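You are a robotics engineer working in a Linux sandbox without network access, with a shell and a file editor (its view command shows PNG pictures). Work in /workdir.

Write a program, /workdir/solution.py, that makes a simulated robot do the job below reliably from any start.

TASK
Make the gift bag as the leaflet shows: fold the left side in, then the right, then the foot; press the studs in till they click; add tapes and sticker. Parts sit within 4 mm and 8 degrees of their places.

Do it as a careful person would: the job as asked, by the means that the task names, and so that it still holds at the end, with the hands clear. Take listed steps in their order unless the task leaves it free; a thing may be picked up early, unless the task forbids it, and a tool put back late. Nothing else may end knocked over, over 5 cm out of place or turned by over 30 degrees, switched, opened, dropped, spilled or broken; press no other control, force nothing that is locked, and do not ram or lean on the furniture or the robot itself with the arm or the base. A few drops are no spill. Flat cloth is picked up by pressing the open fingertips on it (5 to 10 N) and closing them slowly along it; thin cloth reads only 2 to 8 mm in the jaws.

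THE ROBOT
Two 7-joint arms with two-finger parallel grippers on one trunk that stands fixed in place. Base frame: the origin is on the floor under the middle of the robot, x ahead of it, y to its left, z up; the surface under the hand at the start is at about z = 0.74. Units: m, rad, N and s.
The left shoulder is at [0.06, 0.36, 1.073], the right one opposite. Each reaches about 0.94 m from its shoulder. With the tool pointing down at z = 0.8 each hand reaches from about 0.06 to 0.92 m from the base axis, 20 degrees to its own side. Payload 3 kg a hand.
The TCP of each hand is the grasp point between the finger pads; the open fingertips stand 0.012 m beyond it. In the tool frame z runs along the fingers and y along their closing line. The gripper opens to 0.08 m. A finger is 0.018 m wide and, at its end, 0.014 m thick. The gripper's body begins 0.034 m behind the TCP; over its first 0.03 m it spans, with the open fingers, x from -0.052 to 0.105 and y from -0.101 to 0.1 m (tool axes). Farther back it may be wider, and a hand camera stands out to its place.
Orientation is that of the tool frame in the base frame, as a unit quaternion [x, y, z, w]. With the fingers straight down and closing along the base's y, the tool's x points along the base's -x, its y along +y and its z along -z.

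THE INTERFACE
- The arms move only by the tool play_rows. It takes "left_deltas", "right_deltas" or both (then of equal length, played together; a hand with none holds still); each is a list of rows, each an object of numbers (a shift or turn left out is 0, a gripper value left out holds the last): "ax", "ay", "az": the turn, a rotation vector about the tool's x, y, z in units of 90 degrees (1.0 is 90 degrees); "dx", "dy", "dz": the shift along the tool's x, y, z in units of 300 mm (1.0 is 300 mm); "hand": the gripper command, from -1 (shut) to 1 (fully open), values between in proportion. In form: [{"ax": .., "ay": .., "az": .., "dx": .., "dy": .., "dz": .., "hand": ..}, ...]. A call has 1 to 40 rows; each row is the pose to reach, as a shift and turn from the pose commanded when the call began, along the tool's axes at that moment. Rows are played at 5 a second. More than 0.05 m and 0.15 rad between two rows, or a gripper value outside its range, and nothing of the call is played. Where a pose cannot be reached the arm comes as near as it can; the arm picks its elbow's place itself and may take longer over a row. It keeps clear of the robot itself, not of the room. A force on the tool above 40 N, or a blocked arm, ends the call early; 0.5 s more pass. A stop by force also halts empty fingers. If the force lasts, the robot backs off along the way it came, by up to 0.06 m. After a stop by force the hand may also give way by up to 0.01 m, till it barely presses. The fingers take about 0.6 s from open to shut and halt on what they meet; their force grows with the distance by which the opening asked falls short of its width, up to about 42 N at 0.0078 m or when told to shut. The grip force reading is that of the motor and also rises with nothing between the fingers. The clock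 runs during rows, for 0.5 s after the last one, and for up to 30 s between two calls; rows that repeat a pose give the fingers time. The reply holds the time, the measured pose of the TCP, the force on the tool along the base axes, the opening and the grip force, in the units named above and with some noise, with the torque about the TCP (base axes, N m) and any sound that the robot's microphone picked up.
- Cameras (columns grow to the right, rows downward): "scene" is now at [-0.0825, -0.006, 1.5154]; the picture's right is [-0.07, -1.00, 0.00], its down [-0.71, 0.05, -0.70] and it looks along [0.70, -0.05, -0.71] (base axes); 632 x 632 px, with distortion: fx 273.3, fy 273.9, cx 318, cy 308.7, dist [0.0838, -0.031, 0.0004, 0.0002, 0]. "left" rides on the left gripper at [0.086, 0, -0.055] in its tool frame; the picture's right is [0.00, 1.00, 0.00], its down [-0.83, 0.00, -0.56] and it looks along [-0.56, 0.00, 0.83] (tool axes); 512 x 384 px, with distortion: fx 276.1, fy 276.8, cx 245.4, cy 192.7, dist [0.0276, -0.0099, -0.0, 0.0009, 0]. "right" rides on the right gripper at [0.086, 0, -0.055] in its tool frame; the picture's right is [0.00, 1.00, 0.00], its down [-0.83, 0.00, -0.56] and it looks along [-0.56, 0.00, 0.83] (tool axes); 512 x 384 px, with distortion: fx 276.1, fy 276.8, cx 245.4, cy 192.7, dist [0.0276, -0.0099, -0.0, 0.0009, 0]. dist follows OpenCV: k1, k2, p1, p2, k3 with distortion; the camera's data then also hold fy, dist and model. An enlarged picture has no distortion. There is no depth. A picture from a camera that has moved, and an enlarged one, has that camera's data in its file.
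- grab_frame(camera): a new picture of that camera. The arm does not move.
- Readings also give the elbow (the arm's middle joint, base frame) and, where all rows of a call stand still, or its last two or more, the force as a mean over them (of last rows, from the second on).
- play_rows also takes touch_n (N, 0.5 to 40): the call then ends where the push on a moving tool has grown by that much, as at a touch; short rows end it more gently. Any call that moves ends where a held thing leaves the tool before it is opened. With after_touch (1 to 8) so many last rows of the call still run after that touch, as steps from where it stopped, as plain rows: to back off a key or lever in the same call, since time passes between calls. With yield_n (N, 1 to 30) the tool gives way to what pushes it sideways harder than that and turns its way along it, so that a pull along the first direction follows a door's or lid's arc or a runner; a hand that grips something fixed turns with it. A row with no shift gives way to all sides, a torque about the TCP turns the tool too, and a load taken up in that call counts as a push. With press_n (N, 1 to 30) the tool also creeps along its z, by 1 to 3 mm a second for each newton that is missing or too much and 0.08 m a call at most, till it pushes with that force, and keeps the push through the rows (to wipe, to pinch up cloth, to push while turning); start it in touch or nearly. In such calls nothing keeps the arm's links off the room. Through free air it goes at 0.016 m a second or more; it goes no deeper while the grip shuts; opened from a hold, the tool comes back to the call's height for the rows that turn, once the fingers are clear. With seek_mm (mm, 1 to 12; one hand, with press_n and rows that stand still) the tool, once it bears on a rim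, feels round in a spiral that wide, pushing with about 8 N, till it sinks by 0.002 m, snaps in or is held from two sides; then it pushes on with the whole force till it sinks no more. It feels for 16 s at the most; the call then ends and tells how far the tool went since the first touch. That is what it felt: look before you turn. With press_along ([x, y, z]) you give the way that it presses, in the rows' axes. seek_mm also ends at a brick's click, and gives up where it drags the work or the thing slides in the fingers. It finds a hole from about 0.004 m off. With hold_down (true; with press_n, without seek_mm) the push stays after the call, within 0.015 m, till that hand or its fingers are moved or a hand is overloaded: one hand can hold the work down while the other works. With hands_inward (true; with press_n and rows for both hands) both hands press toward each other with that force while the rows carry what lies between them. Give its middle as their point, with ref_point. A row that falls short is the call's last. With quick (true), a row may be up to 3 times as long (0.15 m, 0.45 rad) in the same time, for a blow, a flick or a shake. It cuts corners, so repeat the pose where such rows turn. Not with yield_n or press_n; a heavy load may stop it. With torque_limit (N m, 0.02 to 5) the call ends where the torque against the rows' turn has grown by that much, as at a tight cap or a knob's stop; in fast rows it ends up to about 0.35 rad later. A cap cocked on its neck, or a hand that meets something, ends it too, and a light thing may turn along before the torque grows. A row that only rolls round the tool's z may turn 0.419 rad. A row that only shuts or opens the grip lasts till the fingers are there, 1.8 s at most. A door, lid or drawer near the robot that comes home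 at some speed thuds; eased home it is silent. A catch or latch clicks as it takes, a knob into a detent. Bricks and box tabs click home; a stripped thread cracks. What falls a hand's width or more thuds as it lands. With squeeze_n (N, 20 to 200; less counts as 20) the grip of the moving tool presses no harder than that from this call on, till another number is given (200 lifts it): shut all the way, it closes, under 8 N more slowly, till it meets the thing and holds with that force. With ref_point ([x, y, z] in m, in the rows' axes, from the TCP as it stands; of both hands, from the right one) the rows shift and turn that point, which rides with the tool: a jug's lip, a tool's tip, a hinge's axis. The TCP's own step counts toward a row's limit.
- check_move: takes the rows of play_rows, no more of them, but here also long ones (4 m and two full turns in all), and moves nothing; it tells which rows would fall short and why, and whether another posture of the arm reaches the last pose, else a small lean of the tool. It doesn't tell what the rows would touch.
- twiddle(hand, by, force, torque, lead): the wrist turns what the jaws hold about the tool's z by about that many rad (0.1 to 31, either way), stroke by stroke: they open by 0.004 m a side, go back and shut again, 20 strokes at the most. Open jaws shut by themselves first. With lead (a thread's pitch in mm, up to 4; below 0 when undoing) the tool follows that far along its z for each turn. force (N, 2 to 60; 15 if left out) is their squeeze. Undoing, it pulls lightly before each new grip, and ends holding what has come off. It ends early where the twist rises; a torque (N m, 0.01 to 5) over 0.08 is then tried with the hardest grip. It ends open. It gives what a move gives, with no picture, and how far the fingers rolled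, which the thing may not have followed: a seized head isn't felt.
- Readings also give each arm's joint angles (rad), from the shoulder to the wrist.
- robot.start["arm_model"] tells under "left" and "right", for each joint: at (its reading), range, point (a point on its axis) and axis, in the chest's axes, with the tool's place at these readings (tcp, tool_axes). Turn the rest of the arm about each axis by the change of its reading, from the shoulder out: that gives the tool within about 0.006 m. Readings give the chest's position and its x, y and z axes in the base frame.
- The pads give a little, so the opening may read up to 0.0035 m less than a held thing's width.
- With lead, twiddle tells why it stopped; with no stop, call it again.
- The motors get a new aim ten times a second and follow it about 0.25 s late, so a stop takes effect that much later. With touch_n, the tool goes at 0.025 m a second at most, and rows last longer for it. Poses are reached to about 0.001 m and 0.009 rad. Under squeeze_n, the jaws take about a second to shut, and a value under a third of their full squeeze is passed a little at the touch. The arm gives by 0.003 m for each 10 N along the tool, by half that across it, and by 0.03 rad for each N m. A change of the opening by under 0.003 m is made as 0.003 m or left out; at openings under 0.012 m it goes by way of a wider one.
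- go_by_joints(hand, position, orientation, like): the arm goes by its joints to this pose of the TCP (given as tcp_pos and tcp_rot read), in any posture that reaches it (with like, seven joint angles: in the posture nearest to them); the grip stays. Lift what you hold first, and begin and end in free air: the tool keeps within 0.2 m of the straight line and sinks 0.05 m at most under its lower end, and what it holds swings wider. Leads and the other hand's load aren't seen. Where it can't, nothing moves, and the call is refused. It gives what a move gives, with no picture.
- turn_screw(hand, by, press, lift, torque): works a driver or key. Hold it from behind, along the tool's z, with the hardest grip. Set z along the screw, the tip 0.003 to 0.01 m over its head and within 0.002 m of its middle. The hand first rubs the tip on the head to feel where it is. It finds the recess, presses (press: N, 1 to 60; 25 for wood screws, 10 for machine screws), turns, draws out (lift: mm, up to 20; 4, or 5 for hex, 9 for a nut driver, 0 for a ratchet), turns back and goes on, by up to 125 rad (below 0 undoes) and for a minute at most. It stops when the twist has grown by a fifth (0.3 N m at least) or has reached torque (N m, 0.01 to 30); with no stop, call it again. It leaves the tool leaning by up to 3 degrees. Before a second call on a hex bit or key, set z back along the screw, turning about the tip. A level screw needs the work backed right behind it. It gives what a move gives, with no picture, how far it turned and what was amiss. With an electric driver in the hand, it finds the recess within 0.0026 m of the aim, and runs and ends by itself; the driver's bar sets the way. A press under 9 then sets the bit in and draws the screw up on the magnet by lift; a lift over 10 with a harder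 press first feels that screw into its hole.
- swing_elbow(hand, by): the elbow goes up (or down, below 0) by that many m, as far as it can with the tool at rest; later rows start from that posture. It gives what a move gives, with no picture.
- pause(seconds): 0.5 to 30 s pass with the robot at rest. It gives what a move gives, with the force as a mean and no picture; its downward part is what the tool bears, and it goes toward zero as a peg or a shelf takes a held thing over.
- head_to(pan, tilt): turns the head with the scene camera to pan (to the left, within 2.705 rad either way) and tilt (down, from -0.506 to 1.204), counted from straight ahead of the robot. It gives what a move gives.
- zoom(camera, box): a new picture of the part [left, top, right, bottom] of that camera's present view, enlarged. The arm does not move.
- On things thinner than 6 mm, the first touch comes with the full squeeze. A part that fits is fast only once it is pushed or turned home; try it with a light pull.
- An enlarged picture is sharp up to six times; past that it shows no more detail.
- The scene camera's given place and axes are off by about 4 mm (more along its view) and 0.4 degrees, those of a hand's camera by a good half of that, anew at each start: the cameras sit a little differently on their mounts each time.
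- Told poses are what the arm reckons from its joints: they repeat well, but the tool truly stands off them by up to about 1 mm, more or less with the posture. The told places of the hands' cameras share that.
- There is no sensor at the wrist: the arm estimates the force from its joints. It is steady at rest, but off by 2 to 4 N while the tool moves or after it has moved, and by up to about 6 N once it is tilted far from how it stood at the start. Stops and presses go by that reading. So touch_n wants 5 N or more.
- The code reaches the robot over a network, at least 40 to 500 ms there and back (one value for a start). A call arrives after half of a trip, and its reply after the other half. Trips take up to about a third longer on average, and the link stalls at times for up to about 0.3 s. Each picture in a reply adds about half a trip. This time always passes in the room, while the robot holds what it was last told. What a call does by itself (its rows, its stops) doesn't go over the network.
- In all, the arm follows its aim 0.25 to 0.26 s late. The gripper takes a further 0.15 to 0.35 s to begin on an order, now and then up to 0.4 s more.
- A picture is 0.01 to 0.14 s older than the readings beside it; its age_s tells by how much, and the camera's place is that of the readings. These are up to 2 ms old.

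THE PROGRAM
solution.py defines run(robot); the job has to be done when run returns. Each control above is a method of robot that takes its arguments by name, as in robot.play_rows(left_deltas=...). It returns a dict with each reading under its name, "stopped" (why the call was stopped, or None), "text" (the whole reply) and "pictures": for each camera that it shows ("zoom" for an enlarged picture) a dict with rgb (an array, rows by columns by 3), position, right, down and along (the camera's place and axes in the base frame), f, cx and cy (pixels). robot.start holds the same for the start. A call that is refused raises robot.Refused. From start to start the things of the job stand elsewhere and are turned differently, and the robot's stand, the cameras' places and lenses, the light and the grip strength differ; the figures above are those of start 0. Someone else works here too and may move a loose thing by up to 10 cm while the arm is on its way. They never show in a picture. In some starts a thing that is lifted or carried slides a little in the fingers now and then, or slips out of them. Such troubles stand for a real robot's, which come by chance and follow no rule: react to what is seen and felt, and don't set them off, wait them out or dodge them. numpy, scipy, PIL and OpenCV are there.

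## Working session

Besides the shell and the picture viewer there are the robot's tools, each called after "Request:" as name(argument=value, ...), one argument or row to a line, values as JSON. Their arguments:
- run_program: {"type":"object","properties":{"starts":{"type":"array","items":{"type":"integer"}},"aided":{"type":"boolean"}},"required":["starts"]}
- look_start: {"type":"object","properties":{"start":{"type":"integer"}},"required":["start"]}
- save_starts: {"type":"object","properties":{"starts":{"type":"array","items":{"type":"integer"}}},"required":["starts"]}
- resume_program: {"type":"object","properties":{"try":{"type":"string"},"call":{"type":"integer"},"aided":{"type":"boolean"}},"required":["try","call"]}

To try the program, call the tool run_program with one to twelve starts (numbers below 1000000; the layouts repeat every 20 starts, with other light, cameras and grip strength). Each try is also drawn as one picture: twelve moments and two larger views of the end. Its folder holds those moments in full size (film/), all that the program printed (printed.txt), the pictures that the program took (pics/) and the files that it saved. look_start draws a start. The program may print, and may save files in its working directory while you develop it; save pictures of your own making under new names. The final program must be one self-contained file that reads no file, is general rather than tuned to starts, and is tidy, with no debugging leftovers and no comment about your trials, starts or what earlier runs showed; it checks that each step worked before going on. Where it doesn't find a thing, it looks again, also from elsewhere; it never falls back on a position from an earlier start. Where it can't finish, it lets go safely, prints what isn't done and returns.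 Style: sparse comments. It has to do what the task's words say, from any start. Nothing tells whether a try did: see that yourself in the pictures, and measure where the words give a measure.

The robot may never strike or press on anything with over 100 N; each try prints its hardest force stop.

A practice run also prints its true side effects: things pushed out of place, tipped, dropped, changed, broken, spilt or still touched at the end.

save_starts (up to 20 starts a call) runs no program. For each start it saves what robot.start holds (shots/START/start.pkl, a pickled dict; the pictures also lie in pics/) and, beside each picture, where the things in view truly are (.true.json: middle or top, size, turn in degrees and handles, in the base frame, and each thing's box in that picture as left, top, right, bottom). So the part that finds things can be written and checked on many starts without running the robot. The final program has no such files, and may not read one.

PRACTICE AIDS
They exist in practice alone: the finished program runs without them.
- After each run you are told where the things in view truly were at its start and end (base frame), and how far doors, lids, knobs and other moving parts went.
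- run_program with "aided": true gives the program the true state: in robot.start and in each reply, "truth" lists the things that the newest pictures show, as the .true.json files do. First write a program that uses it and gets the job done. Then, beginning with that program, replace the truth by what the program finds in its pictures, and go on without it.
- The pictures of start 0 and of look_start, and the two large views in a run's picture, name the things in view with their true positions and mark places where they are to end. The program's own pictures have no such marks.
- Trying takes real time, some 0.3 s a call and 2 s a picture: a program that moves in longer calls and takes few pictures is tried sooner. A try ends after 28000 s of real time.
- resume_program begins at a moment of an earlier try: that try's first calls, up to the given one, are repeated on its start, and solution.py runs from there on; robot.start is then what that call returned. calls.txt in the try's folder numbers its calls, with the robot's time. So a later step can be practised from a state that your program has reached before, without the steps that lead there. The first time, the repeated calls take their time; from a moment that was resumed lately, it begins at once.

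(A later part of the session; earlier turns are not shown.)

```bash
cd /workdir && wc -l src/*.py && cat src/80_tapes.py
```

```text
  150 src/10_math.py
  174 src/20_view.py
  195 src/30_sheet.py
  135 src/35_parts.py
  206 src/40_arm.py
  208 src/50_table.py
  169 src/55_loose.py
  102 src/60_fold.py
   74 src/70_studs.py
  226 src/80_tapes.py
 1639 total


# ---------------------------------------------------------------- the tapes and the sticker

PINCH = (0, 0, 0.016)
# While a strip is laid, its pinched joint goes round its far end: degrees of the strip and of the hand's roll.
LAY_SWEEP = ((64, 28), (55, 24), (46, 12), (32, 8), (21, 10), (11, 12))
BAG_TOP = 0.0033
PEEL_WIDTH, FIRST_GAP = 0.06, 0.013


class BagMaker(StudSetter):
    def label_on_rack(self, label):
        if "tape holder" not in self.fixtures:
            raise Trouble("the tape holder isn't to be seen")
        rack = self.fixtures["tape holder"].pose
        score, pose = find_label(self.overview, label, rack.world((-0.02, 0, RACK_TOP)), azimuth(rack.axes[:, 0]), 0.08, 0.001)
        if score < 0.15:
            raise Trouble(f"no {label[0]} is on the holder")
        return pose

    @staticmethod
    def pinching(label, pose, angle, width):
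        """The pose in which the lower pad bears a strip's free end, bent up till it makes that angle with the fingers."""
        tab, axes = label[2] / 3, pointing(azimuth(pose.axes[:, 1]), roll=rad(30))
        shut = placing(PINCH, axes, pose.world((-tab / 2, 0, 0)))
        return shut + axes @ (0, tab * np.sin(rad(angle)) - width / 2, tab * (1 - np.cos(rad(angle))))

    def lay_poses(self, label, joint, free):
        """The hand's way for a strip whose last `free` metres hang from a joint, a pose in the tool's axes."""
        _, _, length, _, v = label
        return [placing(joint.at, pointing(self.sheet.yaw + np.pi / 2, roll=rad(roll)) @ joint.axes.T,
                        self.sheet.at(length / 2 - 0.99 * free * np.cos(rad(angle)), v, BAG_TOP + 0.99 * free * np.sin(rad(angle))))
                for angle, roll in LAY_SWEEP]

    def pinning(self, label):
        """The pose and the opening in which the outer finger bears on a strip's far end."""
        _, _, length, _, v = label
        width, axes = 0.72 * length - 0.014, pointing(self.sheet.yaw + np.pi / 2, roll=rad(-12))
        return placing((0, -width / 2 - 0.014, TIP), axes, self.sheet.at(length / 3, v, BAG_TOP)), width

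    def label_needs(self, label):
        sheet, poses = self.sheet, self.lay_poses(label, Pose(PINCH, np.eye(3)), 2 * label[2] / 3)
        supports = np.array([sheet.at(u, v) for u in (-0.05, 0.07) for v in (min(label[4], 0.0) - 0.035, 0.09)])
        needs = [[sheet], [(self.right, pose, 0.05) for pose in (poses[0], poses[3], poses[-1], self.pinning(label)[0])], supports]
        if self.right not in self.carrying:
            needs.append(surface(hand_boxes(self.pinching(label, self.label_on_rack(label), 45, PEEL_WIDTH), PEEL_WIDTH), 0.02))
        return needs

    def peel(self, label):
        """Pinches the free end of a strip and peels it off the holder."""
        self.survey()
        self.make_room(lambda: self.label_needs(label))
        arm, pose = self.right, self.label_on_rack(label)
        yaw = azimuth(pose.axes[:, 1])
        for view in self.looks(arm, pose.at, 0.2, (yaw, yaw - 1.2), width=PEEL_WIDTH):
            score, pose = find_label(view, label, pose.at, yaw - np.pi / 2, 0.02, 0.0004)
            if score > 0.2:
                break
        else:
            raise Trouble(f"the {label[0]} isn't where it was")
        under = self.pinching(label, pose, 45, PEEL_WIDTH) + Z * -0.0124
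        outside = under + pose.axes[:, 0] * -0.005
        self.travel(arm, outside + outside.axes[:, 2] * -0.035, PEEL_WIDTH, 0.12)
        arm.move(outside, step=0.012)
        arm.move(under, *[self.pinching(label, pose, angle, PEEL_WIDTH) for angle in (45, 36, 28, 20)], step=0.0025)
        widths = np.linspace(PEEL_WIDTH, 2 * label[2] / 3 * np.sin(rad(20)), 15)
        arm.move(*[self.pinching(label, pose, 20, width) for width in widths], width=widths)
        self.carrying.add(arm)
        arm.move(self.pinching(label, pose, 0, 0.0), width=0.0)
        if arm.width > 0.004:
            self.carrying.clear()
            arm.grip(PEEL_WIDTH)
            arm.move(under, outside, outside + outside.axes[:, 2] * -0.035, step=0.005)
            raise Trouble(f"the {label[0]} is wedged between the fingers")
        arm.move(*[arm.aim + pose.axes @ (ahead, 0, rise) for ahead, rise in ((0, 0.008), (0.005, 0.02), (0.01, 0.06))], step=0.005)

    def hanging(self, label):
        """Shows a strip to the other hand's camera over bare table. Gives its first free joint and the length beyond."""
        arm, length, cloud, axes = self.right, label[2], self.everything(), pointing(roll=rad(-40))

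        def showing(backdrop):
            return placing(0.03 * Z, axes, backdrop + axes[:, 1] * 0.22)

        def room(backdrop):
            return min(np.hypot(*(cloud - backdrop)[:, :2].T).min(), depth_in(self.table, backdrop),
                       clearance(hand_boxes(showing(backdrop), 0.0), cloud))

        pose = showing(max(np.array(list(product(np.arange(0.34, 0.59, 0.04), np.arange(-0.36, 0.0, 0.04), [self.table_z]))), key=room))
        self.travel(arm, pose, 0.0, 0.13)
        watching = placing(CAMERA.world(0.33 * Z), pointing(-np.pi / 2, rad(-16)), pose.world(0.03 * Z))
        self.rig.travel({self.left: watching}, cloud, self.table_z + 0.1, {self.left: WIDE})
        view = self.picture("left", square(pose.world(0.03 * Z), 0.04))
        plane = Pose(arm.pose.at, arm.pose.axes[:, [2, 0, 1]])
        view.eye = Pose(plane.local(view.eye.at), plane.axes.T @ view.eye.axes)
        score, strip = view.find(view.foreign, [label_corners(label)], X * (PINCH[2] + length / 6), 0.0, 0.02, 0.6, 0.0003)
        if score < 0.15:
            self.carrying.clear()
            raise Trouble(f"the {label[0]} isn't in the fingers")
        free = 2 * length / 3 if strip.world(X * -length / 6)[0] > TIP - 0.001 else length / 3
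        along, across, _ = strip.world(X * (length / 2 - free))
        return Pose((across, 0, along), turn(Y * azimuth(strip.axes[:, 0]))), free

    def landing_miss(self, label):
        """How far along the bag a strip's far end rests from its place; it slides there till it lies flat."""
        _, _, length, width, v = label
        sheet, miss = self.sheet, 0.0
        view = self.picture("right", square(sheet.at(length / 2, v, BAG_TOP), 0.04))
        for _ in range(2):
            points = np.array([sheet.at(length / 2 + miss, v + part * width, BAG_TOP) for part in np.linspace(-0.4, 0.35, 11)])
            pixels, normals = view.normals(points, points + 0.001 * sheet.v, points - 0.005 * sheet.u)
            found, good = view.edges(view.strip, pixels, normals, 0.008 * view.scale(points[0]))
            if good.sum() > 4:
                miss += np.median((view.meet(view.rays(found), points[0, 2]) - points)[good] @ sheet.u)
        return miss

    def lay(self, label):
        """Takes a strip, sets its hanging end down and lays the rest after it."""
        arm = self.right
        if label in self.laid:
            return
        if arm not in self.carrying:
            self.peel(label)
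        self.make_room(lambda: self.label_needs(label))
        self.refit(list(self.looks(arm, self.sheet.at(0, -0.01), 0.26, [0.0])))
        poses = self.lay_poses(label, *self.hanging(label))
        self.travel(arm, poses[0] + Z * 0.02, low=0.11)
        self.confirm_sheet(arm)
        arm.move(*poses[:4], step=0.004)
        for _ in range(3):
            miss = self.landing_miss(label)
            poses = [pose + self.sheet.u * -miss for pose in poses]
            if abs(miss) < 0.001:
                break
            arm.move(poses[3], step=0.003)
        arm.move(*poses[3:], step=0.003)
        self.carrying.clear()
        self.laid.append(label)
        self.let_go(label)

    def let_go(self, label):
        """Opens the jaws a little. Then one finger holds the far end down while the other leaves the glue."""
        arm, (pose, width) = self.right, self.pinning(label)
        arm.grip(FIRST_GAP)
        way = between(arm.aim, [pose], 0.004)
        arm.move(*way, pose + Z * -0.002, pose + Z * -0.0035, width=np.linspace(FIRST_GAP, width, len(way) + 1)[1:])
        arm.move(arm.aim, arm.aim + arm.aim.axes[:, 1] * 0.016, step=0.002, width=width + 0.004 * np.arange(1, 9))
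        arm.move(arm.aim + Z * 0.05, step=0.004)

    def label_error(self, label):
        """A strip's pose on the bag and how far it is from its place (m, rad), or None if it isn't there."""
        for view in self.looks(self.right, self.sheet.at(0, label[4] / 2), 0.26, (0.0, 1.2), width=WIDE):
            sheet, share = find_sheet(view, [self.sheet], 0.06, 0.24)
            place = sheet.at(0, label[4], 0.003)
            score, pose = find_label(view, label, place, sheet.yaw, 0.025, 0.0005)
            if share > 0.45 and score > 0.2:
                self.sheet = sheet
                return pose, apart(pose.at, place), abs(wrap(azimuth(pose.axes[:, 0]) - sheet.yaw))
        return None

    def smooth(self, label):
        """Checks where a strip lies and presses it down all along."""
        arm, found = self.right, self.label_error(label)
        if found is None:
            raise Trouble(f"the {label[0]} isn't on the bag")
        pose, offset, twist = found
        spots = [placing(Z * TIP, pointing(azimuth(pose.axes[:, 1])), pose.world((part * label[2] / 3, 0, 0))) for part in (1, 0, -1)]
        self.travel(arm, spots[0] + Z * 0.03, 0.0)
        arm.move(*[spot + Z * height for spot in spots for height in (0.008, -0.004, -0.004, -0.004, 0.008)], step=0.004)
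        arm.move(arm.aim + Z * 0.05)
        if offset > 0.004 or twist > rad(8):
            self.flaws.append(f"the {label[0]} lies {1000 * offset:.0f} mm and {deg(twist):.0f} degrees off")

    def finish_flap(self, flap):
        for _ in range(3):
            if self.is_folded(flap):
                return
            if flap == LEFT_FLAP and self.sheet.angles[flap] < 1.0:
                self.square_up()
            self.fold(flap)
        if not self.is_folded(flap):
            raise Trouble("the flap springs back")

    def recover(self):
        """Lets go safely and gets both hands clear."""
        for arm in self.rig.arms:
            if arm.aim.at[2] < self.table_z + 0.08:
                arm.lift()
        if self.holds_stud():
            self.set_aside(righting=False)
        self.park(self.rig.arms)

    def attempt(self, name, step, *arguments):
        """Tries a step some times, with a fresh look after each setback. Tells whether it was done."""
        for setbacks in range(6):
            try:
                if setbacks:
                    self.recover()
                    self.survey()
                step(*arguments)
                return True
            except Trouble as trouble:
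                print(f"{name}: {trouble}")
        return False

    def steps(self):
        yield "finding the sheet", self.calibrate
        for flap, name in enumerate(FLAP_NAMES):
            yield f"folding the {name}", self.finish_flap, flap
        for k, place in enumerate(STUD_PLACES):
            yield f"setting stud {k + 1}", self.set_stud, place
        for label, (verb, step) in product(LABELS, (("laying", self.lay), ("smoothing", self.smooth))):
            yield f"{verb} the {label[0]}", step, label

    def make(self):
        """Does the steps in their order. Gives what isn't done."""
        steps = list(self.steps())
        while steps and self.attempt(*steps[0]):
            steps.pop(0)
        self.attempt("getting clear", self.recover)
        return self.flaws + [step[0] for step in steps]


def run(robot):
    undone = BagMaker(robot).make()
    print("Not done: " + "; ".join(undone) if undone else "The gift bag is made.")
```

```bash
cd /workdir && cat src/10_math.py src/40_arm.py && cat dev/stat.py dev/hooks.py && cat build.sh st.sh sm.sh lg.sh ed.py
```

```text
"""Gift bag: fold the three flaps, press in the studs, add the tapes and the sticker."""
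from functools import cached_property
from itertools import product

import cv2
import numpy as np
from scipy.spatial.transform import Rotation

X, Y, Z = np.eye(3)
NO_POINTS = np.zeros((0, 3))
rad, deg = np.radians, np.degrees

TABLE_Z = 0.74
WORK_AREA = np.array(list(product((0.22, 0.98), (-0.56, 0.52), [TABLE_Z])))

# The bag's frame: u to the right, v from the foot to the mouth.
HALF_U, HALF_V = 0.08, 0.11
SIDE, FOOT, FOOT_TAPER = 0.092, 0.04, 0.006
LEFT_FLAP, RIGHT_FLAP, FOOT_FLAP = range(3)
FLAP_NAMES = ("left side", "right side", "foot")
HINGE_RISE = (0.0003, 0.001, 0.002)
OPEN_ANGLES = rad([20.0, 20.0, 32.0])
STUD_PLACES = ((0.0, -0.09), (-0.055, -0.09), (0.055, -0.09))
# Name, colour, length, width and place along v.
LABELS = (("first tape", "white", 0.06, 0.019, -0.035), ("second tape", "white", 0.06, 0.019, 0.08),
          ("sticker", "purple", 0.052, 0.03, 0.023))


class Trouble(Exception):
    """A step can't go on as planned."""


def unit(v):
    return np.asarray(v, float) / (np.linalg.norm(v) + 1e-12)


def turn(vector):
    return Rotation.from_rotvec(vector).as_matrix()


def heading(angle):
    return np.array([np.cos(angle), np.sin(angle), 0.0])


def azimuth(v):
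    return np.arctan2(v[1], v[0])


def apart(a, b):
    """The level distance between two points."""
    return np.hypot(*(a - b)[:2])


def wrap(angle, centre=0.0):
    return centre + (angle - centre + np.pi) % (2 * np.pi) - np.pi


def ramp(x, low, high):
    return np.clip((x - low) / (high - low), 0.0, 1.0)


def nth(items, k):
    return items[min(k, len(items) - 1)]


def disc(size):
    return cv2.getStructuringElement(cv2.MORPH_ELLIPSE, (size, size))


def blobs(mask, least=1):
    """The pixels (column, row) of each connected patch, largest first."""
    count, labels, stats, _ = cv2.connectedComponentsWithStats(mask.astype(np.uint8))
    order = sorted(range(1, count), key=lambda k: -stats[k, 4])
    return [np.argwhere(labels == k)[:, ::-1].astype(float) for k in order if stats[k, 4] >= least]


def depth_in(polygon, points):
    """How far each point lies inside a convex polygon."""
    polygon = np.asarray(polygon)[:, :2]
    edges = np.roll(polygon, -1, axis=0) - polygon
    normals = np.c_[-edges[:, 1], edges[:, 0]] / (np.linalg.norm(edges, axis=1, keepdims=True) + 1e-12)
    if np.sum(normals * (polygon.mean(0) - polygon)) < 0:
        normals = -normals
    return (np.asarray(points)[..., :2] @ normals.T - np.sum(normals * polygon, axis=1)).min(-1)


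def crossing(eyes, points, guess):
    """Where the lines from the eyes through the points meet; near the guess where they leave it open."""
    across = [np.eye(3) - np.outer(ray, ray) for ray in map(unit, np.subtract(points, eyes))] + [0.01 * np.eye(3)]
    return np.linalg.solve(sum(across), sum(a @ point for a, point in zip(across, [*points, guess])))


def square(centre, half):
    return centre + half * np.vstack([X, Y, -X, -Y])


def solve(misses, x, width, rounds=5):
    """Robust least squares. Misses and unknowns come in units of their spread; misses beyond `width` count little."""
    for _ in range(rounds):
        miss = misses(x)
        slopes = np.array([misses(x + 1e-3 * step) - miss for step in np.eye(len(x))]) / 1e-3
        weighted = slopes / (1 + (miss / width) ** 2) ** 1.5
        x = x - np.linalg.solve(weighted @ slopes.T + np.eye(len(x)), weighted @ miss + x)
    return x


class Pose:
    """A place with three axes (columns). Adding a vector shifts it."""

    def __init__(self, at, axes):
        self.at, self.axes = np.array(at, float), np.array(axes, float)

    def __add__(self, shift):
        return Pose(self.at + shift, self.axes)

    def world(self, points):
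        return self.at + np.asarray(points) @ self.axes.T

    def local(self, points):
        return (points - self.at) @ self.axes

    def turn_to(self, other):
        return Rotation.from_matrix(self.axes.T @ other.axes).as_rotvec()


class Box:
    """A box between two corners in the axes of a pose."""

    def __init__(self, pose, low, high):
        self.pose, self.low, self.high = pose, np.minimum(low, high), np.maximum(low, high)

    def points(self, spacing=1.0):
        counts = np.ceil((self.high - self.low) / spacing).astype(int) + 1
        lattice = np.array(list(product(*map(np.linspace, self.low, self.high, counts))))
        return self.pose.world(lattice[np.any(np.isclose(lattice, self.low) | np.isclose(lattice, self.high), axis=1)])

    def gap(self, cloud):
        """The distance to the nearest point of a cloud; below zero where that lies inside."""
        beyond = np.abs(self.pose.local(cloud) - (self.high + self.low) / 2) - (self.high - self.low) / 2
        return (np.linalg.norm(np.maximum(beyond, 0), axis=1) + np.minimum(beyond.max(1), 0)).min(initial=1.0)

    def blocks(self, eye, points, margin=0.0):
        """Which points it hides from an eye."""
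        start, rays = self.pose.local(eye), (points - eye) @ self.pose.axes + 1e-12
        ends = np.sort([(self.low - margin - start) / rays, (self.high + margin - start) / rays], axis=0)
        return np.maximum(ends[0].max(-1), 0.0) < np.minimum(ends[1].min(-1), 1.0)


def clearance(boxes, cloud):
    return min(box.gap(cloud) for box in boxes)


# ---------------------------------------------------------------- the robot

TIP = 0.012
WIDE = 0.08
REST_JOINTS = (0.1, -0.59, -0.38, 2.52, -0.22, 1.18, -0.13)


def pointing(yaw=0.0, pitch=0.0, roll=0.0):
    """Tool axes with the fingers down. At no yaw the camera is on the robot's side; pitch raises it."""
    return turn(Z * yaw) @ np.diag([-1.0, 1.0, -1.0]) @ turn(Y * pitch) @ turn(X * roll)


def placing(point, axes, target):
    """The pose that brings a point of the tool to a target."""
    return Pose(target - axes @ np.asarray(point, float), axes)


def hand_boxes(pose, width):
    """The fingers (the first four boxes), the body, the camera and the wrist."""
    fingers = [((-half, side * width / 2, near), (half, side * (width / 2 + thick), far)) for side in (-1, 1)
               for half, thick, near, far in ((0.009, 0.014, -0.012, TIP), (0.011, 0.027, -0.034, -0.012))]
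    body = [((-0.033, -0.102, -0.11), (0.033, 0.102, -0.034)), ((-0.052, -0.102, -0.11), (0.0, 0.102, -0.044)),
            ((0.0, -0.035, -0.11), (0.106, 0.035, -0.034)), ((-0.06, -0.06, -0.26), (0.06, 0.06, -0.11))]
    return [Box(pose, low, high) for low, high in fingers + body]


def surface(boxes, spacing=0.012):
    return np.vstack([box.points(spacing) for box in boxes])


def between(start, way, step):
    """Poses along straight legs, at most `step` apart."""
    poses = []
    for a, b in zip([start] + way, way):
        twist = a.turn_to(b)
        count = int(max(np.linalg.norm(b.at - a.at) / step, np.linalg.norm(twist) / min(0.14, 20 * step)) + 0.999) or 1
        poses += [Pose(a.at + (b.at - a.at) * k / count, a.axes @ turn(twist * k / count)) for k in range(1, count + 1)]
    return poses


class Arm:
    def __init__(self, rig, side, sign):
        self.rig, self.side, self.sign = rig, side, sign
        self.shoulder = np.array([0.06, 0.36 * sign, 1.073])
        self.rest = Pose((0.42, 0.48 * sign, 1.1), pointing())
        self.aim = self.pose

    def read(self, name):
        return self.rig.readings[f"{self.side}_{name}"]

    @property
    def pose(self):
        return Pose(self.read("tcp_pos"), Rotation.from_quat(self.read("tcp_rot")).as_matrix())

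    @property
    def width(self):
        return self.read("width")

    @property
    def load(self):
        return self.read("contact_force")[2]

    def links(self):
        """Points round the upper arm and round the forearm."""
        ball = 0.085 * np.array([unit(corner) for corner in product((-1, 0, 1), repeat=3)])
        joints = self.shoulder, np.array(self.read("elbow")), self.pose.world(-0.207 * Z)
        return [np.vstack([a + ball, b + ball]) for a, b in zip(joints, joints[1:])]

    def settle(self):
        """Brings the elbow of a resting arm back over its shoulder, out of the head's view."""
        if np.abs(np.subtract(self.read("joint angles"), REST_JOINTS)).max() > 0.45:
            self.rig.call("go_by_joints", hand=self.side, position=self.rest.at.tolist(),
                          orientation=Rotation.from_matrix(self.rest.axes).as_quat().tolist(), like=list(REST_JOINTS))
            self.aim = self.pose

    def yaw(self, pose):
        """The hand's turn about the vertical, within the range that its wrist has."""
        _, _, z, w = Rotation.from_matrix(pose.axes @ pointing().T).as_quat()
        return wrap(2 * np.arctan2(z, w), -1.22 * self.sign)

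    def span(self, pose):
        x, y, z = pose.local(self.shoulder)
        return np.hypot(np.hypot(x, y) - 0.088, z + 0.207)

    def slack(self, pose):
        """How far the wrist is from the limits of its reach; from the near one, also with the hand lifted."""
        return min(0.715 - self.span(pose), self.span(pose) - 0.185, self.span(pose + Z * 0.1) - 0.185)

    def can_turn(self, pose):
        return -3.45 < self.sign * (self.yaw(pose) - azimuth(pose.world(-0.207 * Z) - self.shoulder)) < 1.9

    def row(self, pose, width):
        numbers = np.r_[self.aim.local(pose.at) / 0.3, self.aim.turn_to(pose) / (np.pi / 2)]
        row = dict(zip(("dx", "dy", "dz", "ax", "ay", "az"), numbers.tolist()))
        return row if width is None else {**row, "hand": float(2 * width / WIDE - 1)}

    def move(self, *way, step=0.045, width=None, **options):
        self.rig.play({self: list(way)}, step, {self: width}, **options)

    def grip(self, width):
        self.move(self.aim, width=width)

    def lift(self, back=Z):
        self.move(self.aim + back * 0.015, self.aim + back * 0.05, step=0.012)

    def press(self, touch, force):
        """Comes down to a pose in which the tool just touches, and bears on it with about that force."""
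        self.move(touch + Z * 0.005, step=0.012)
        idle, depth = self.load, 0.0
        while self.load - idle < force - 2.0:
            if depth > 0.018:
                raise Trouble("the hand finds nothing to press on")
            depth += max(0.0002 * (force - max(self.load - idle, 0.0)), 0.0008)
            self.move(touch + Z * -depth, step=0.002)

    def route(self, goal, cloud, low):
        """A way to a pose that keeps over the obstacles, and at least at height `low`."""
        start, yaws = self.aim, (self.yaw(self.aim), self.yaw(goal))
        if apart(start.at, goal.at) < 0.02 and np.linalg.norm(start.turn_to(goal)) < 0.1:
            return [goal]

        def room(poses):
            return min(clearance(hand_boxes(pose, self.width), cloud) for pose in poses)

        wanted = min(0.025, room([start, goal]) - 0.002)
        for top in low + np.array([0.0, 0.05, 0.1, 0.17, 0.27]):
            way = [pose + Z * max(top - pose.at[2], 0.0) for pose in (start, goal)]
            if abs(yaws[1] - yaws[0]) > 2.0:
                middle = Pose((way[0].at + way[1].at) / 2, pointing(np.mean(yaws)))
                way.insert(1, middle)
            if room(between(way[0], way[1:], 0.03)) >= wanted:
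                break
        return way + [goal]


class Rig:
    """The robot's calls, with the latest readings and how the cameras sit."""

    def __init__(self, robot):
        self.robot, self.readings, self.clicks = robot, robot.start, 0
        self.arms = self.left, self.right = Arm(self, "left", 1), Arm(self, "right", -1)
        self.mounts = {camera: np.zeros(6) for camera in ("left", "right", "scene")}
        self.tints, self.gaze = {}, None
        self.lenses = {camera: View(robot.start["pictures"][camera], camera, np.zeros(6)) for camera in self.mounts}

    def call(self, name, **arguments):
        try:
            reply = getattr(self.robot, name)(**arguments)
        except self.robot.Refused as refusal:
            raise Trouble(f"{name} was refused: {refusal}") from None
        if "left_tcp_pos" in reply:
            self.readings = reply
        self.clicks += any(line.startswith("heard") and ("snap" in line or "click" in line) for line in reply["text"].splitlines())
        return reply

    def play(self, ways, step, widths, **options):
        """Moves hands along their ways. A hand's width is one for all rows, or one for each."""
        tracks = {arm: between(arm.aim, way, step) for arm, way in ways.items()}
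        length = max(map(len, tracks.values()))
        for first in range(0, length, 40):
            numbers = range(first, min(first + 40, length))
            rows = {f"{arm.side}_deltas": [arm.row(nth(track, k), nth(np.atleast_1d(widths.get(arm)), k)) for k in numbers]
                    for arm, track in tracks.items()}
            stopped = self.call("play_rows", **rows, **options)["stopped"]
            for arm, track in tracks.items():
                arm.aim = arm.pose if stopped else nth(track, numbers[-1])
            if stopped:
                raise Trouble(f"the move stopped ({stopped})")

    def travel(self, goals, cloud, low, widths):
        """Takes hands through free air and checks that they got there."""
        for limit in (0.0015, 0.004):
            self.play({arm: arm.route(goal, cloud, low) for arm, goal in goals.items()}, 0.045, widths)
            goals = {arm: goal for arm, goal in goals.items()
                     if np.linalg.norm(arm.pose.at - goal.at) + 0.08 * np.linalg.norm(arm.pose.turn_to(goal)) > limit + 0.001}
            if not goals:
                return
            for arm in goals:
                arm.aim = arm.pose
        raise Trouble("a hand doesn't get to its place")

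    def turn_head(self, gaze):
        if gaze != self.gaze:
            self.call("head_to", pan=gaze[0], tilt=gaze[1])
            self.gaze, self.lenses["scene"] = gaze, self.picture("scene")

    def picture(self, camera, around=None):
        """A new view, enlarged round some points if they are given. What the arms cover is hidden in it."""
        if around is None:
            picture = self.call("grab_frame", camera=camera)["pictures"][camera]
        else:
            lens = self.lenses[camera]
            if camera != "scene":
                around = lens.told.world(CAMERA.local(getattr(self, camera).pose.local(around)))
            pixels, size = lens.project(around), np.array(lens.hidden.shape[::-1])
            half = size * np.clip(np.max(np.ptp(pixels, axis=0) / size), 0.17, 0.99) / 2
            middle = np.clip((pixels.min(0) + pixels.max(0)) / 2, half, size - half)
            picture = self.call("zoom", camera=camera, box=np.r_[middle - half, middle + half].astype(int).tolist())["pictures"]["zoom"]
        view = View(picture, camera, self.mounts[camera], self.tints.get(camera))
        self.tints.setdefault(camera, view.tint)
        boxes = [box for arm in self.arms for box in hand_boxes(arm.pose, arm.width)[:4 if arm.side == camera else None]]
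        links = [link for arm in self.arms if arm.side != camera for link in arm.links()]
        view.hidden = view.cover([box.points(0.04) for box in boxes] + links, 4)
        return view
def one(j,label,tag):
    j.rig.picture('right'); t=T(j,'printed sheet')
    if not t: return tag+' no sheet'
    t=t[0]; s=j.sheet.moved(np.array(t['centre']),rad(t['yaw']))
    q=min(T(j,'white tape strip')+T(j,'purple sticker'),key=lambda q:apart(np.array(q['centre']),s.at(0,label[4])))
    return '%s b%s %s %d/%d |'%(tag,(j.sheet.local(s.centre)[:2]*1e3).round().astype(int),(s.local(np.array(q['centre']))*1e3-(0,label[4]*1e3,0)).round().astype(int),q['yaw']-t['yaw'],q['tilt'])
_lg=BagMaker.let_go; _mv=Arm.move
def lg(s,l):
    out=[]
    def mv(a,*w,**k):
        out.append(one(s,l,'%.0fN'%a.load)); _mv(a,*w,**k)
    Arm.move=mv
    try: _lg(s,l)
    finally: Arm.move=_mv
    log('ST',*out,one(s,l,'up'))
BagMaker.let_go=lg


# ---- dev hooks
np.set_printoptions(precision=1,suppress=True,linewidth=200)
import time as _time
LOG=open('log.txt','w')
def log(*a): print(*a,file=LOG,flush=True)
_call=Rig.call
def call(self,name,**k):
    r=_call(self,name,**k); self.n=getattr(self,'n',0)+1
    if name in('grab_frame','zoom') and 'truth' in r:
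        self.truth=r['truth']
    if 'clock' in r: self.clock=r['clock']
    odd=[l for l in r['text'].splitlines() if l.startswith('heard') or 'short' in l or 'someone' in l.lower()]
    if odd or r.get('stopped'): log('   !',self.n,odd,r.get('stopped'))
    return r
Rig.call=call
def T(job,name): return [t for t in getattr(job.rig,'truth',[]) if t['name']==name]
def sheet_err(job):
    t=T(job,'printed sheet'); s=job.sheet
    if not t or s is None: return ''
    an=[(T(job,'printed sheet %s flap'%n) or [{}])[0].get('now') for n in('left','right','foot')]
    return 'S(%.3f %.3f %.0f) err %s %.1f ang %s true %s'%(*s.centre[:2],deg(s.yaw),(s.centre-t[0]['centre']-Z*0.001)*1e3,deg(wrap(s.yaw-rad(t[0]['yaw']))),deg(s.angles).round(),[re.sub(r'[^0-9.]','',str(a))[:5] for a in an])
import re
def hook(cls,name,after=None,before=None):
    f=getattr(cls,name)
    def g(self,*a,**k):
        rig=getattr(self,'rig',self)
        if before: log('%4d %5.0f >%s'%(getattr(rig,'n',0),getattr(rig,'clock',0),name),before(self,*a))
        r=f(self,*a,**k)
        if after: log('%4d %5.0f  %s'%(rig.n,getattr(rig,'clock',0),name),after(self,r,*a))
        return r
    setattr(cls,name,g)
def stud_err(job,r,*a):
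    t=T(job,'gold press stud'); o='at %s tilt %.0f az %.0f'%(r.centre*1e3,deg(r.tilt),deg(azimuth(r.axis)))
    if t:
        t=min(t,key=lambda t:apart(np.array(t['centre']),r.centre)); o+=' err %s true tilt %s'%((r.centre-0.002*r.axis-t['centre'])*1e3,t['tilt'])
    return o
def lab_err(job,r,label):
    o='' if r is None else 'seen %s %.1f'%(job.sheet.local(r[0].at)[:2]*1e3,deg(r[2]))
    t=T(job,'printed sheet')
    if t:
        s=job.sheet.moved(np.array(t[0]['centre']),rad(t[0]['yaw']))
        o+=' true '+str([(s.local(np.array(q['centre']))*1e3,round(q['yaw']-t[0]['yaw'],1)) for q in T(job,'white tape strip')+T(job,'purple sticker') if apart(np.array(q['centre']),s.at(0,label[4]))<0.03])
    return o
hook(Workplace,'survey',lambda j,r:sheet_err(j)+' studs %s fix %d'%([(p[:2]*1e3).round().astype(int).tolist() for p in j.studs],len(j.fixtures)))
hook(Workplace,'calibrate',lambda j,r:sheet_err(j)+' mounts %s'%{k:(v*1e3).round(2).tolist() for k,v in j.rig.mounts.items()})
hook(Workplace,'refit',lambda j,r,*a:sheet_err(j))
hook(Workplace,'free_shift',lambda j,r,*a:'%s cost %.3f room %.3f'%(r[0]*1e3,r[1],r[2]))
hook(Workplace,'drag',before=lambda j,s:s*1e3)
hook(Arm,'press',lambda a,r,t,f:'%s want %.0f load %.1f depth %.1f sunk %.1f'%(a.side,f,a.load,(t.at-a.aim.at)[2]*1e3,(t.at-a.pose.at)[2]*1e3))
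hook(Folder,'fold',before=lambda j,f:f)
hook(Tidier,'examine',stud_err)
hook(Tidier,'grasp_plan',lambda j,r,s,*a:'yaw %.0f pitch %.0f at %s room %.4f'%(deg(j.left.yaw(r[0])),deg(np.arcsin(r[0].axes[2,0])),r[0].local(s.centre)*1e3,r[1]))
hook(Tidier,'pick',lambda j,r,s:'w %.4f'%j.left.width)
hook(Tidier,'set_aside',lambda j,r,*a:'%s pitch %.0f'%(r*1e3,deg(np.arcsin(j.left.aim.axes[2,0]))))
hook(StudSetter,'push_home',lambda j,r,t:r)
hook(BagMaker,'peel',lambda j,r,l:'w %.4f'%j.right.width)
hook(BagMaker,'label_error',lab_err)
def dump(j,n):
    if j.sheet is not None:
        L=lambda a:np.asarray(a).tolist()
        st=dict(step=n,call=j.rig.n,mounts={k:L(v) for k,v in j.rig.mounts.items()},tints={k:L(v) for k,v in j.rig.tints.items()},sheet=L(j.sheet.state),table=L(j.table),table_z=float(j.table_z),
            filled=j.filled,studs=[L(s) for s in j.studs],fixtures={k:(L(b.pose.at),L(b.pose.axes),L(b.low),L(b.high)) for k,b in j.fixtures.items()},carrying=[a.side for a in j.carrying],gaze=j.rig.gaze,aims=[(L(a.aim.at),L(a.aim.axes)) for a in j.rig.arms])
        print(repr(st),file=open('states.txt','a'))
    return n
hook(BagMaker,'attempt',before=lambda j,n,*a:dump(j,n))
hook(BagMaker,'recover',before=lambda j:'')
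hook(BagMaker,'landing_miss',lambda j,r,l:'%.1f %s'%(r*1e3,one(j,l,'') if 'one' in globals() else ''))
hook(BagMaker,'hanging',lambda j,r,l:'x %.1f p %.1f skew %.1f free %.0f'%(r[0].at[0]*1e3,r[0].at[2]*1e3-12,deg(np.arcsin(r[0].axes[0,2])),r[1]*1e3))
#!/bin/sh
# build.sh [extra dev files]: no argument = final program
cd /workdir; cat src/*.py "$@" > solution.py; python3 -c "import ast;ast.parse(open('solution.py').read())"; wc -l solution.py
#!/bin/sh
# st.sh TRY: strip traces
for d in /workdir/runs/$1*; do echo "== $(basename $d)"; grep -E "^ST| hanging |landing_miss" $d/log.txt | sed -E 's/ +/ /g; s/\[ /[/g; s/^ [0-9]+ [0-9]+ hanging/H/; s/^ [0-9]+ [0-9]+ landing_miss ([-0-9.]+).*/ m\1/' | tr -d '\n' | sed -E 's/H /\nH /g; s/ST/ ::/g; s/ free (40|35)//g' | cut -c1-${2:-260}; echo; done
#!/bin/sh
# sm.sh TRY: short summary of each start of a try
for d in /workdir/runs/$1*; do echo "== $(basename $d)"; cat $d/printed.txt | tail -${2:-8}; grep -E "!.*(force|short|block|left|thud)|label_err|recover" $d/log.txt | sed -E 's/array//g; s/ +/ /g' | cut -c1-150; done
#!/bin/sh
# lg.sh TRY [pattern to drop]: compact log
grep -v -E "${2:-press |refit}" /workdir/runs/$1*/log.txt | sed -E "s/ true \['', '', ''\]//; s/ +/ /g; s/ fix 3//" | cut -c1-${3:-190}
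def sub(f,a,b,n=1):
    f='/workdir/src/'+f if '/' not in f else f
    s=open(f).read(); assert a in s,(f,a); assert n==0 or s.count(a)==1,('many',a); open(f,'w').write(s.replace(a,b))
def cut(f,a,b,new):
    f='/workdir/src/'+f if '/' not in f else f
    s=open(f).read(); i=s.index(a); j=len(s) if b is None else s.index(b,i); open(f,'w').write(s[:i]+new+s[j:])
```

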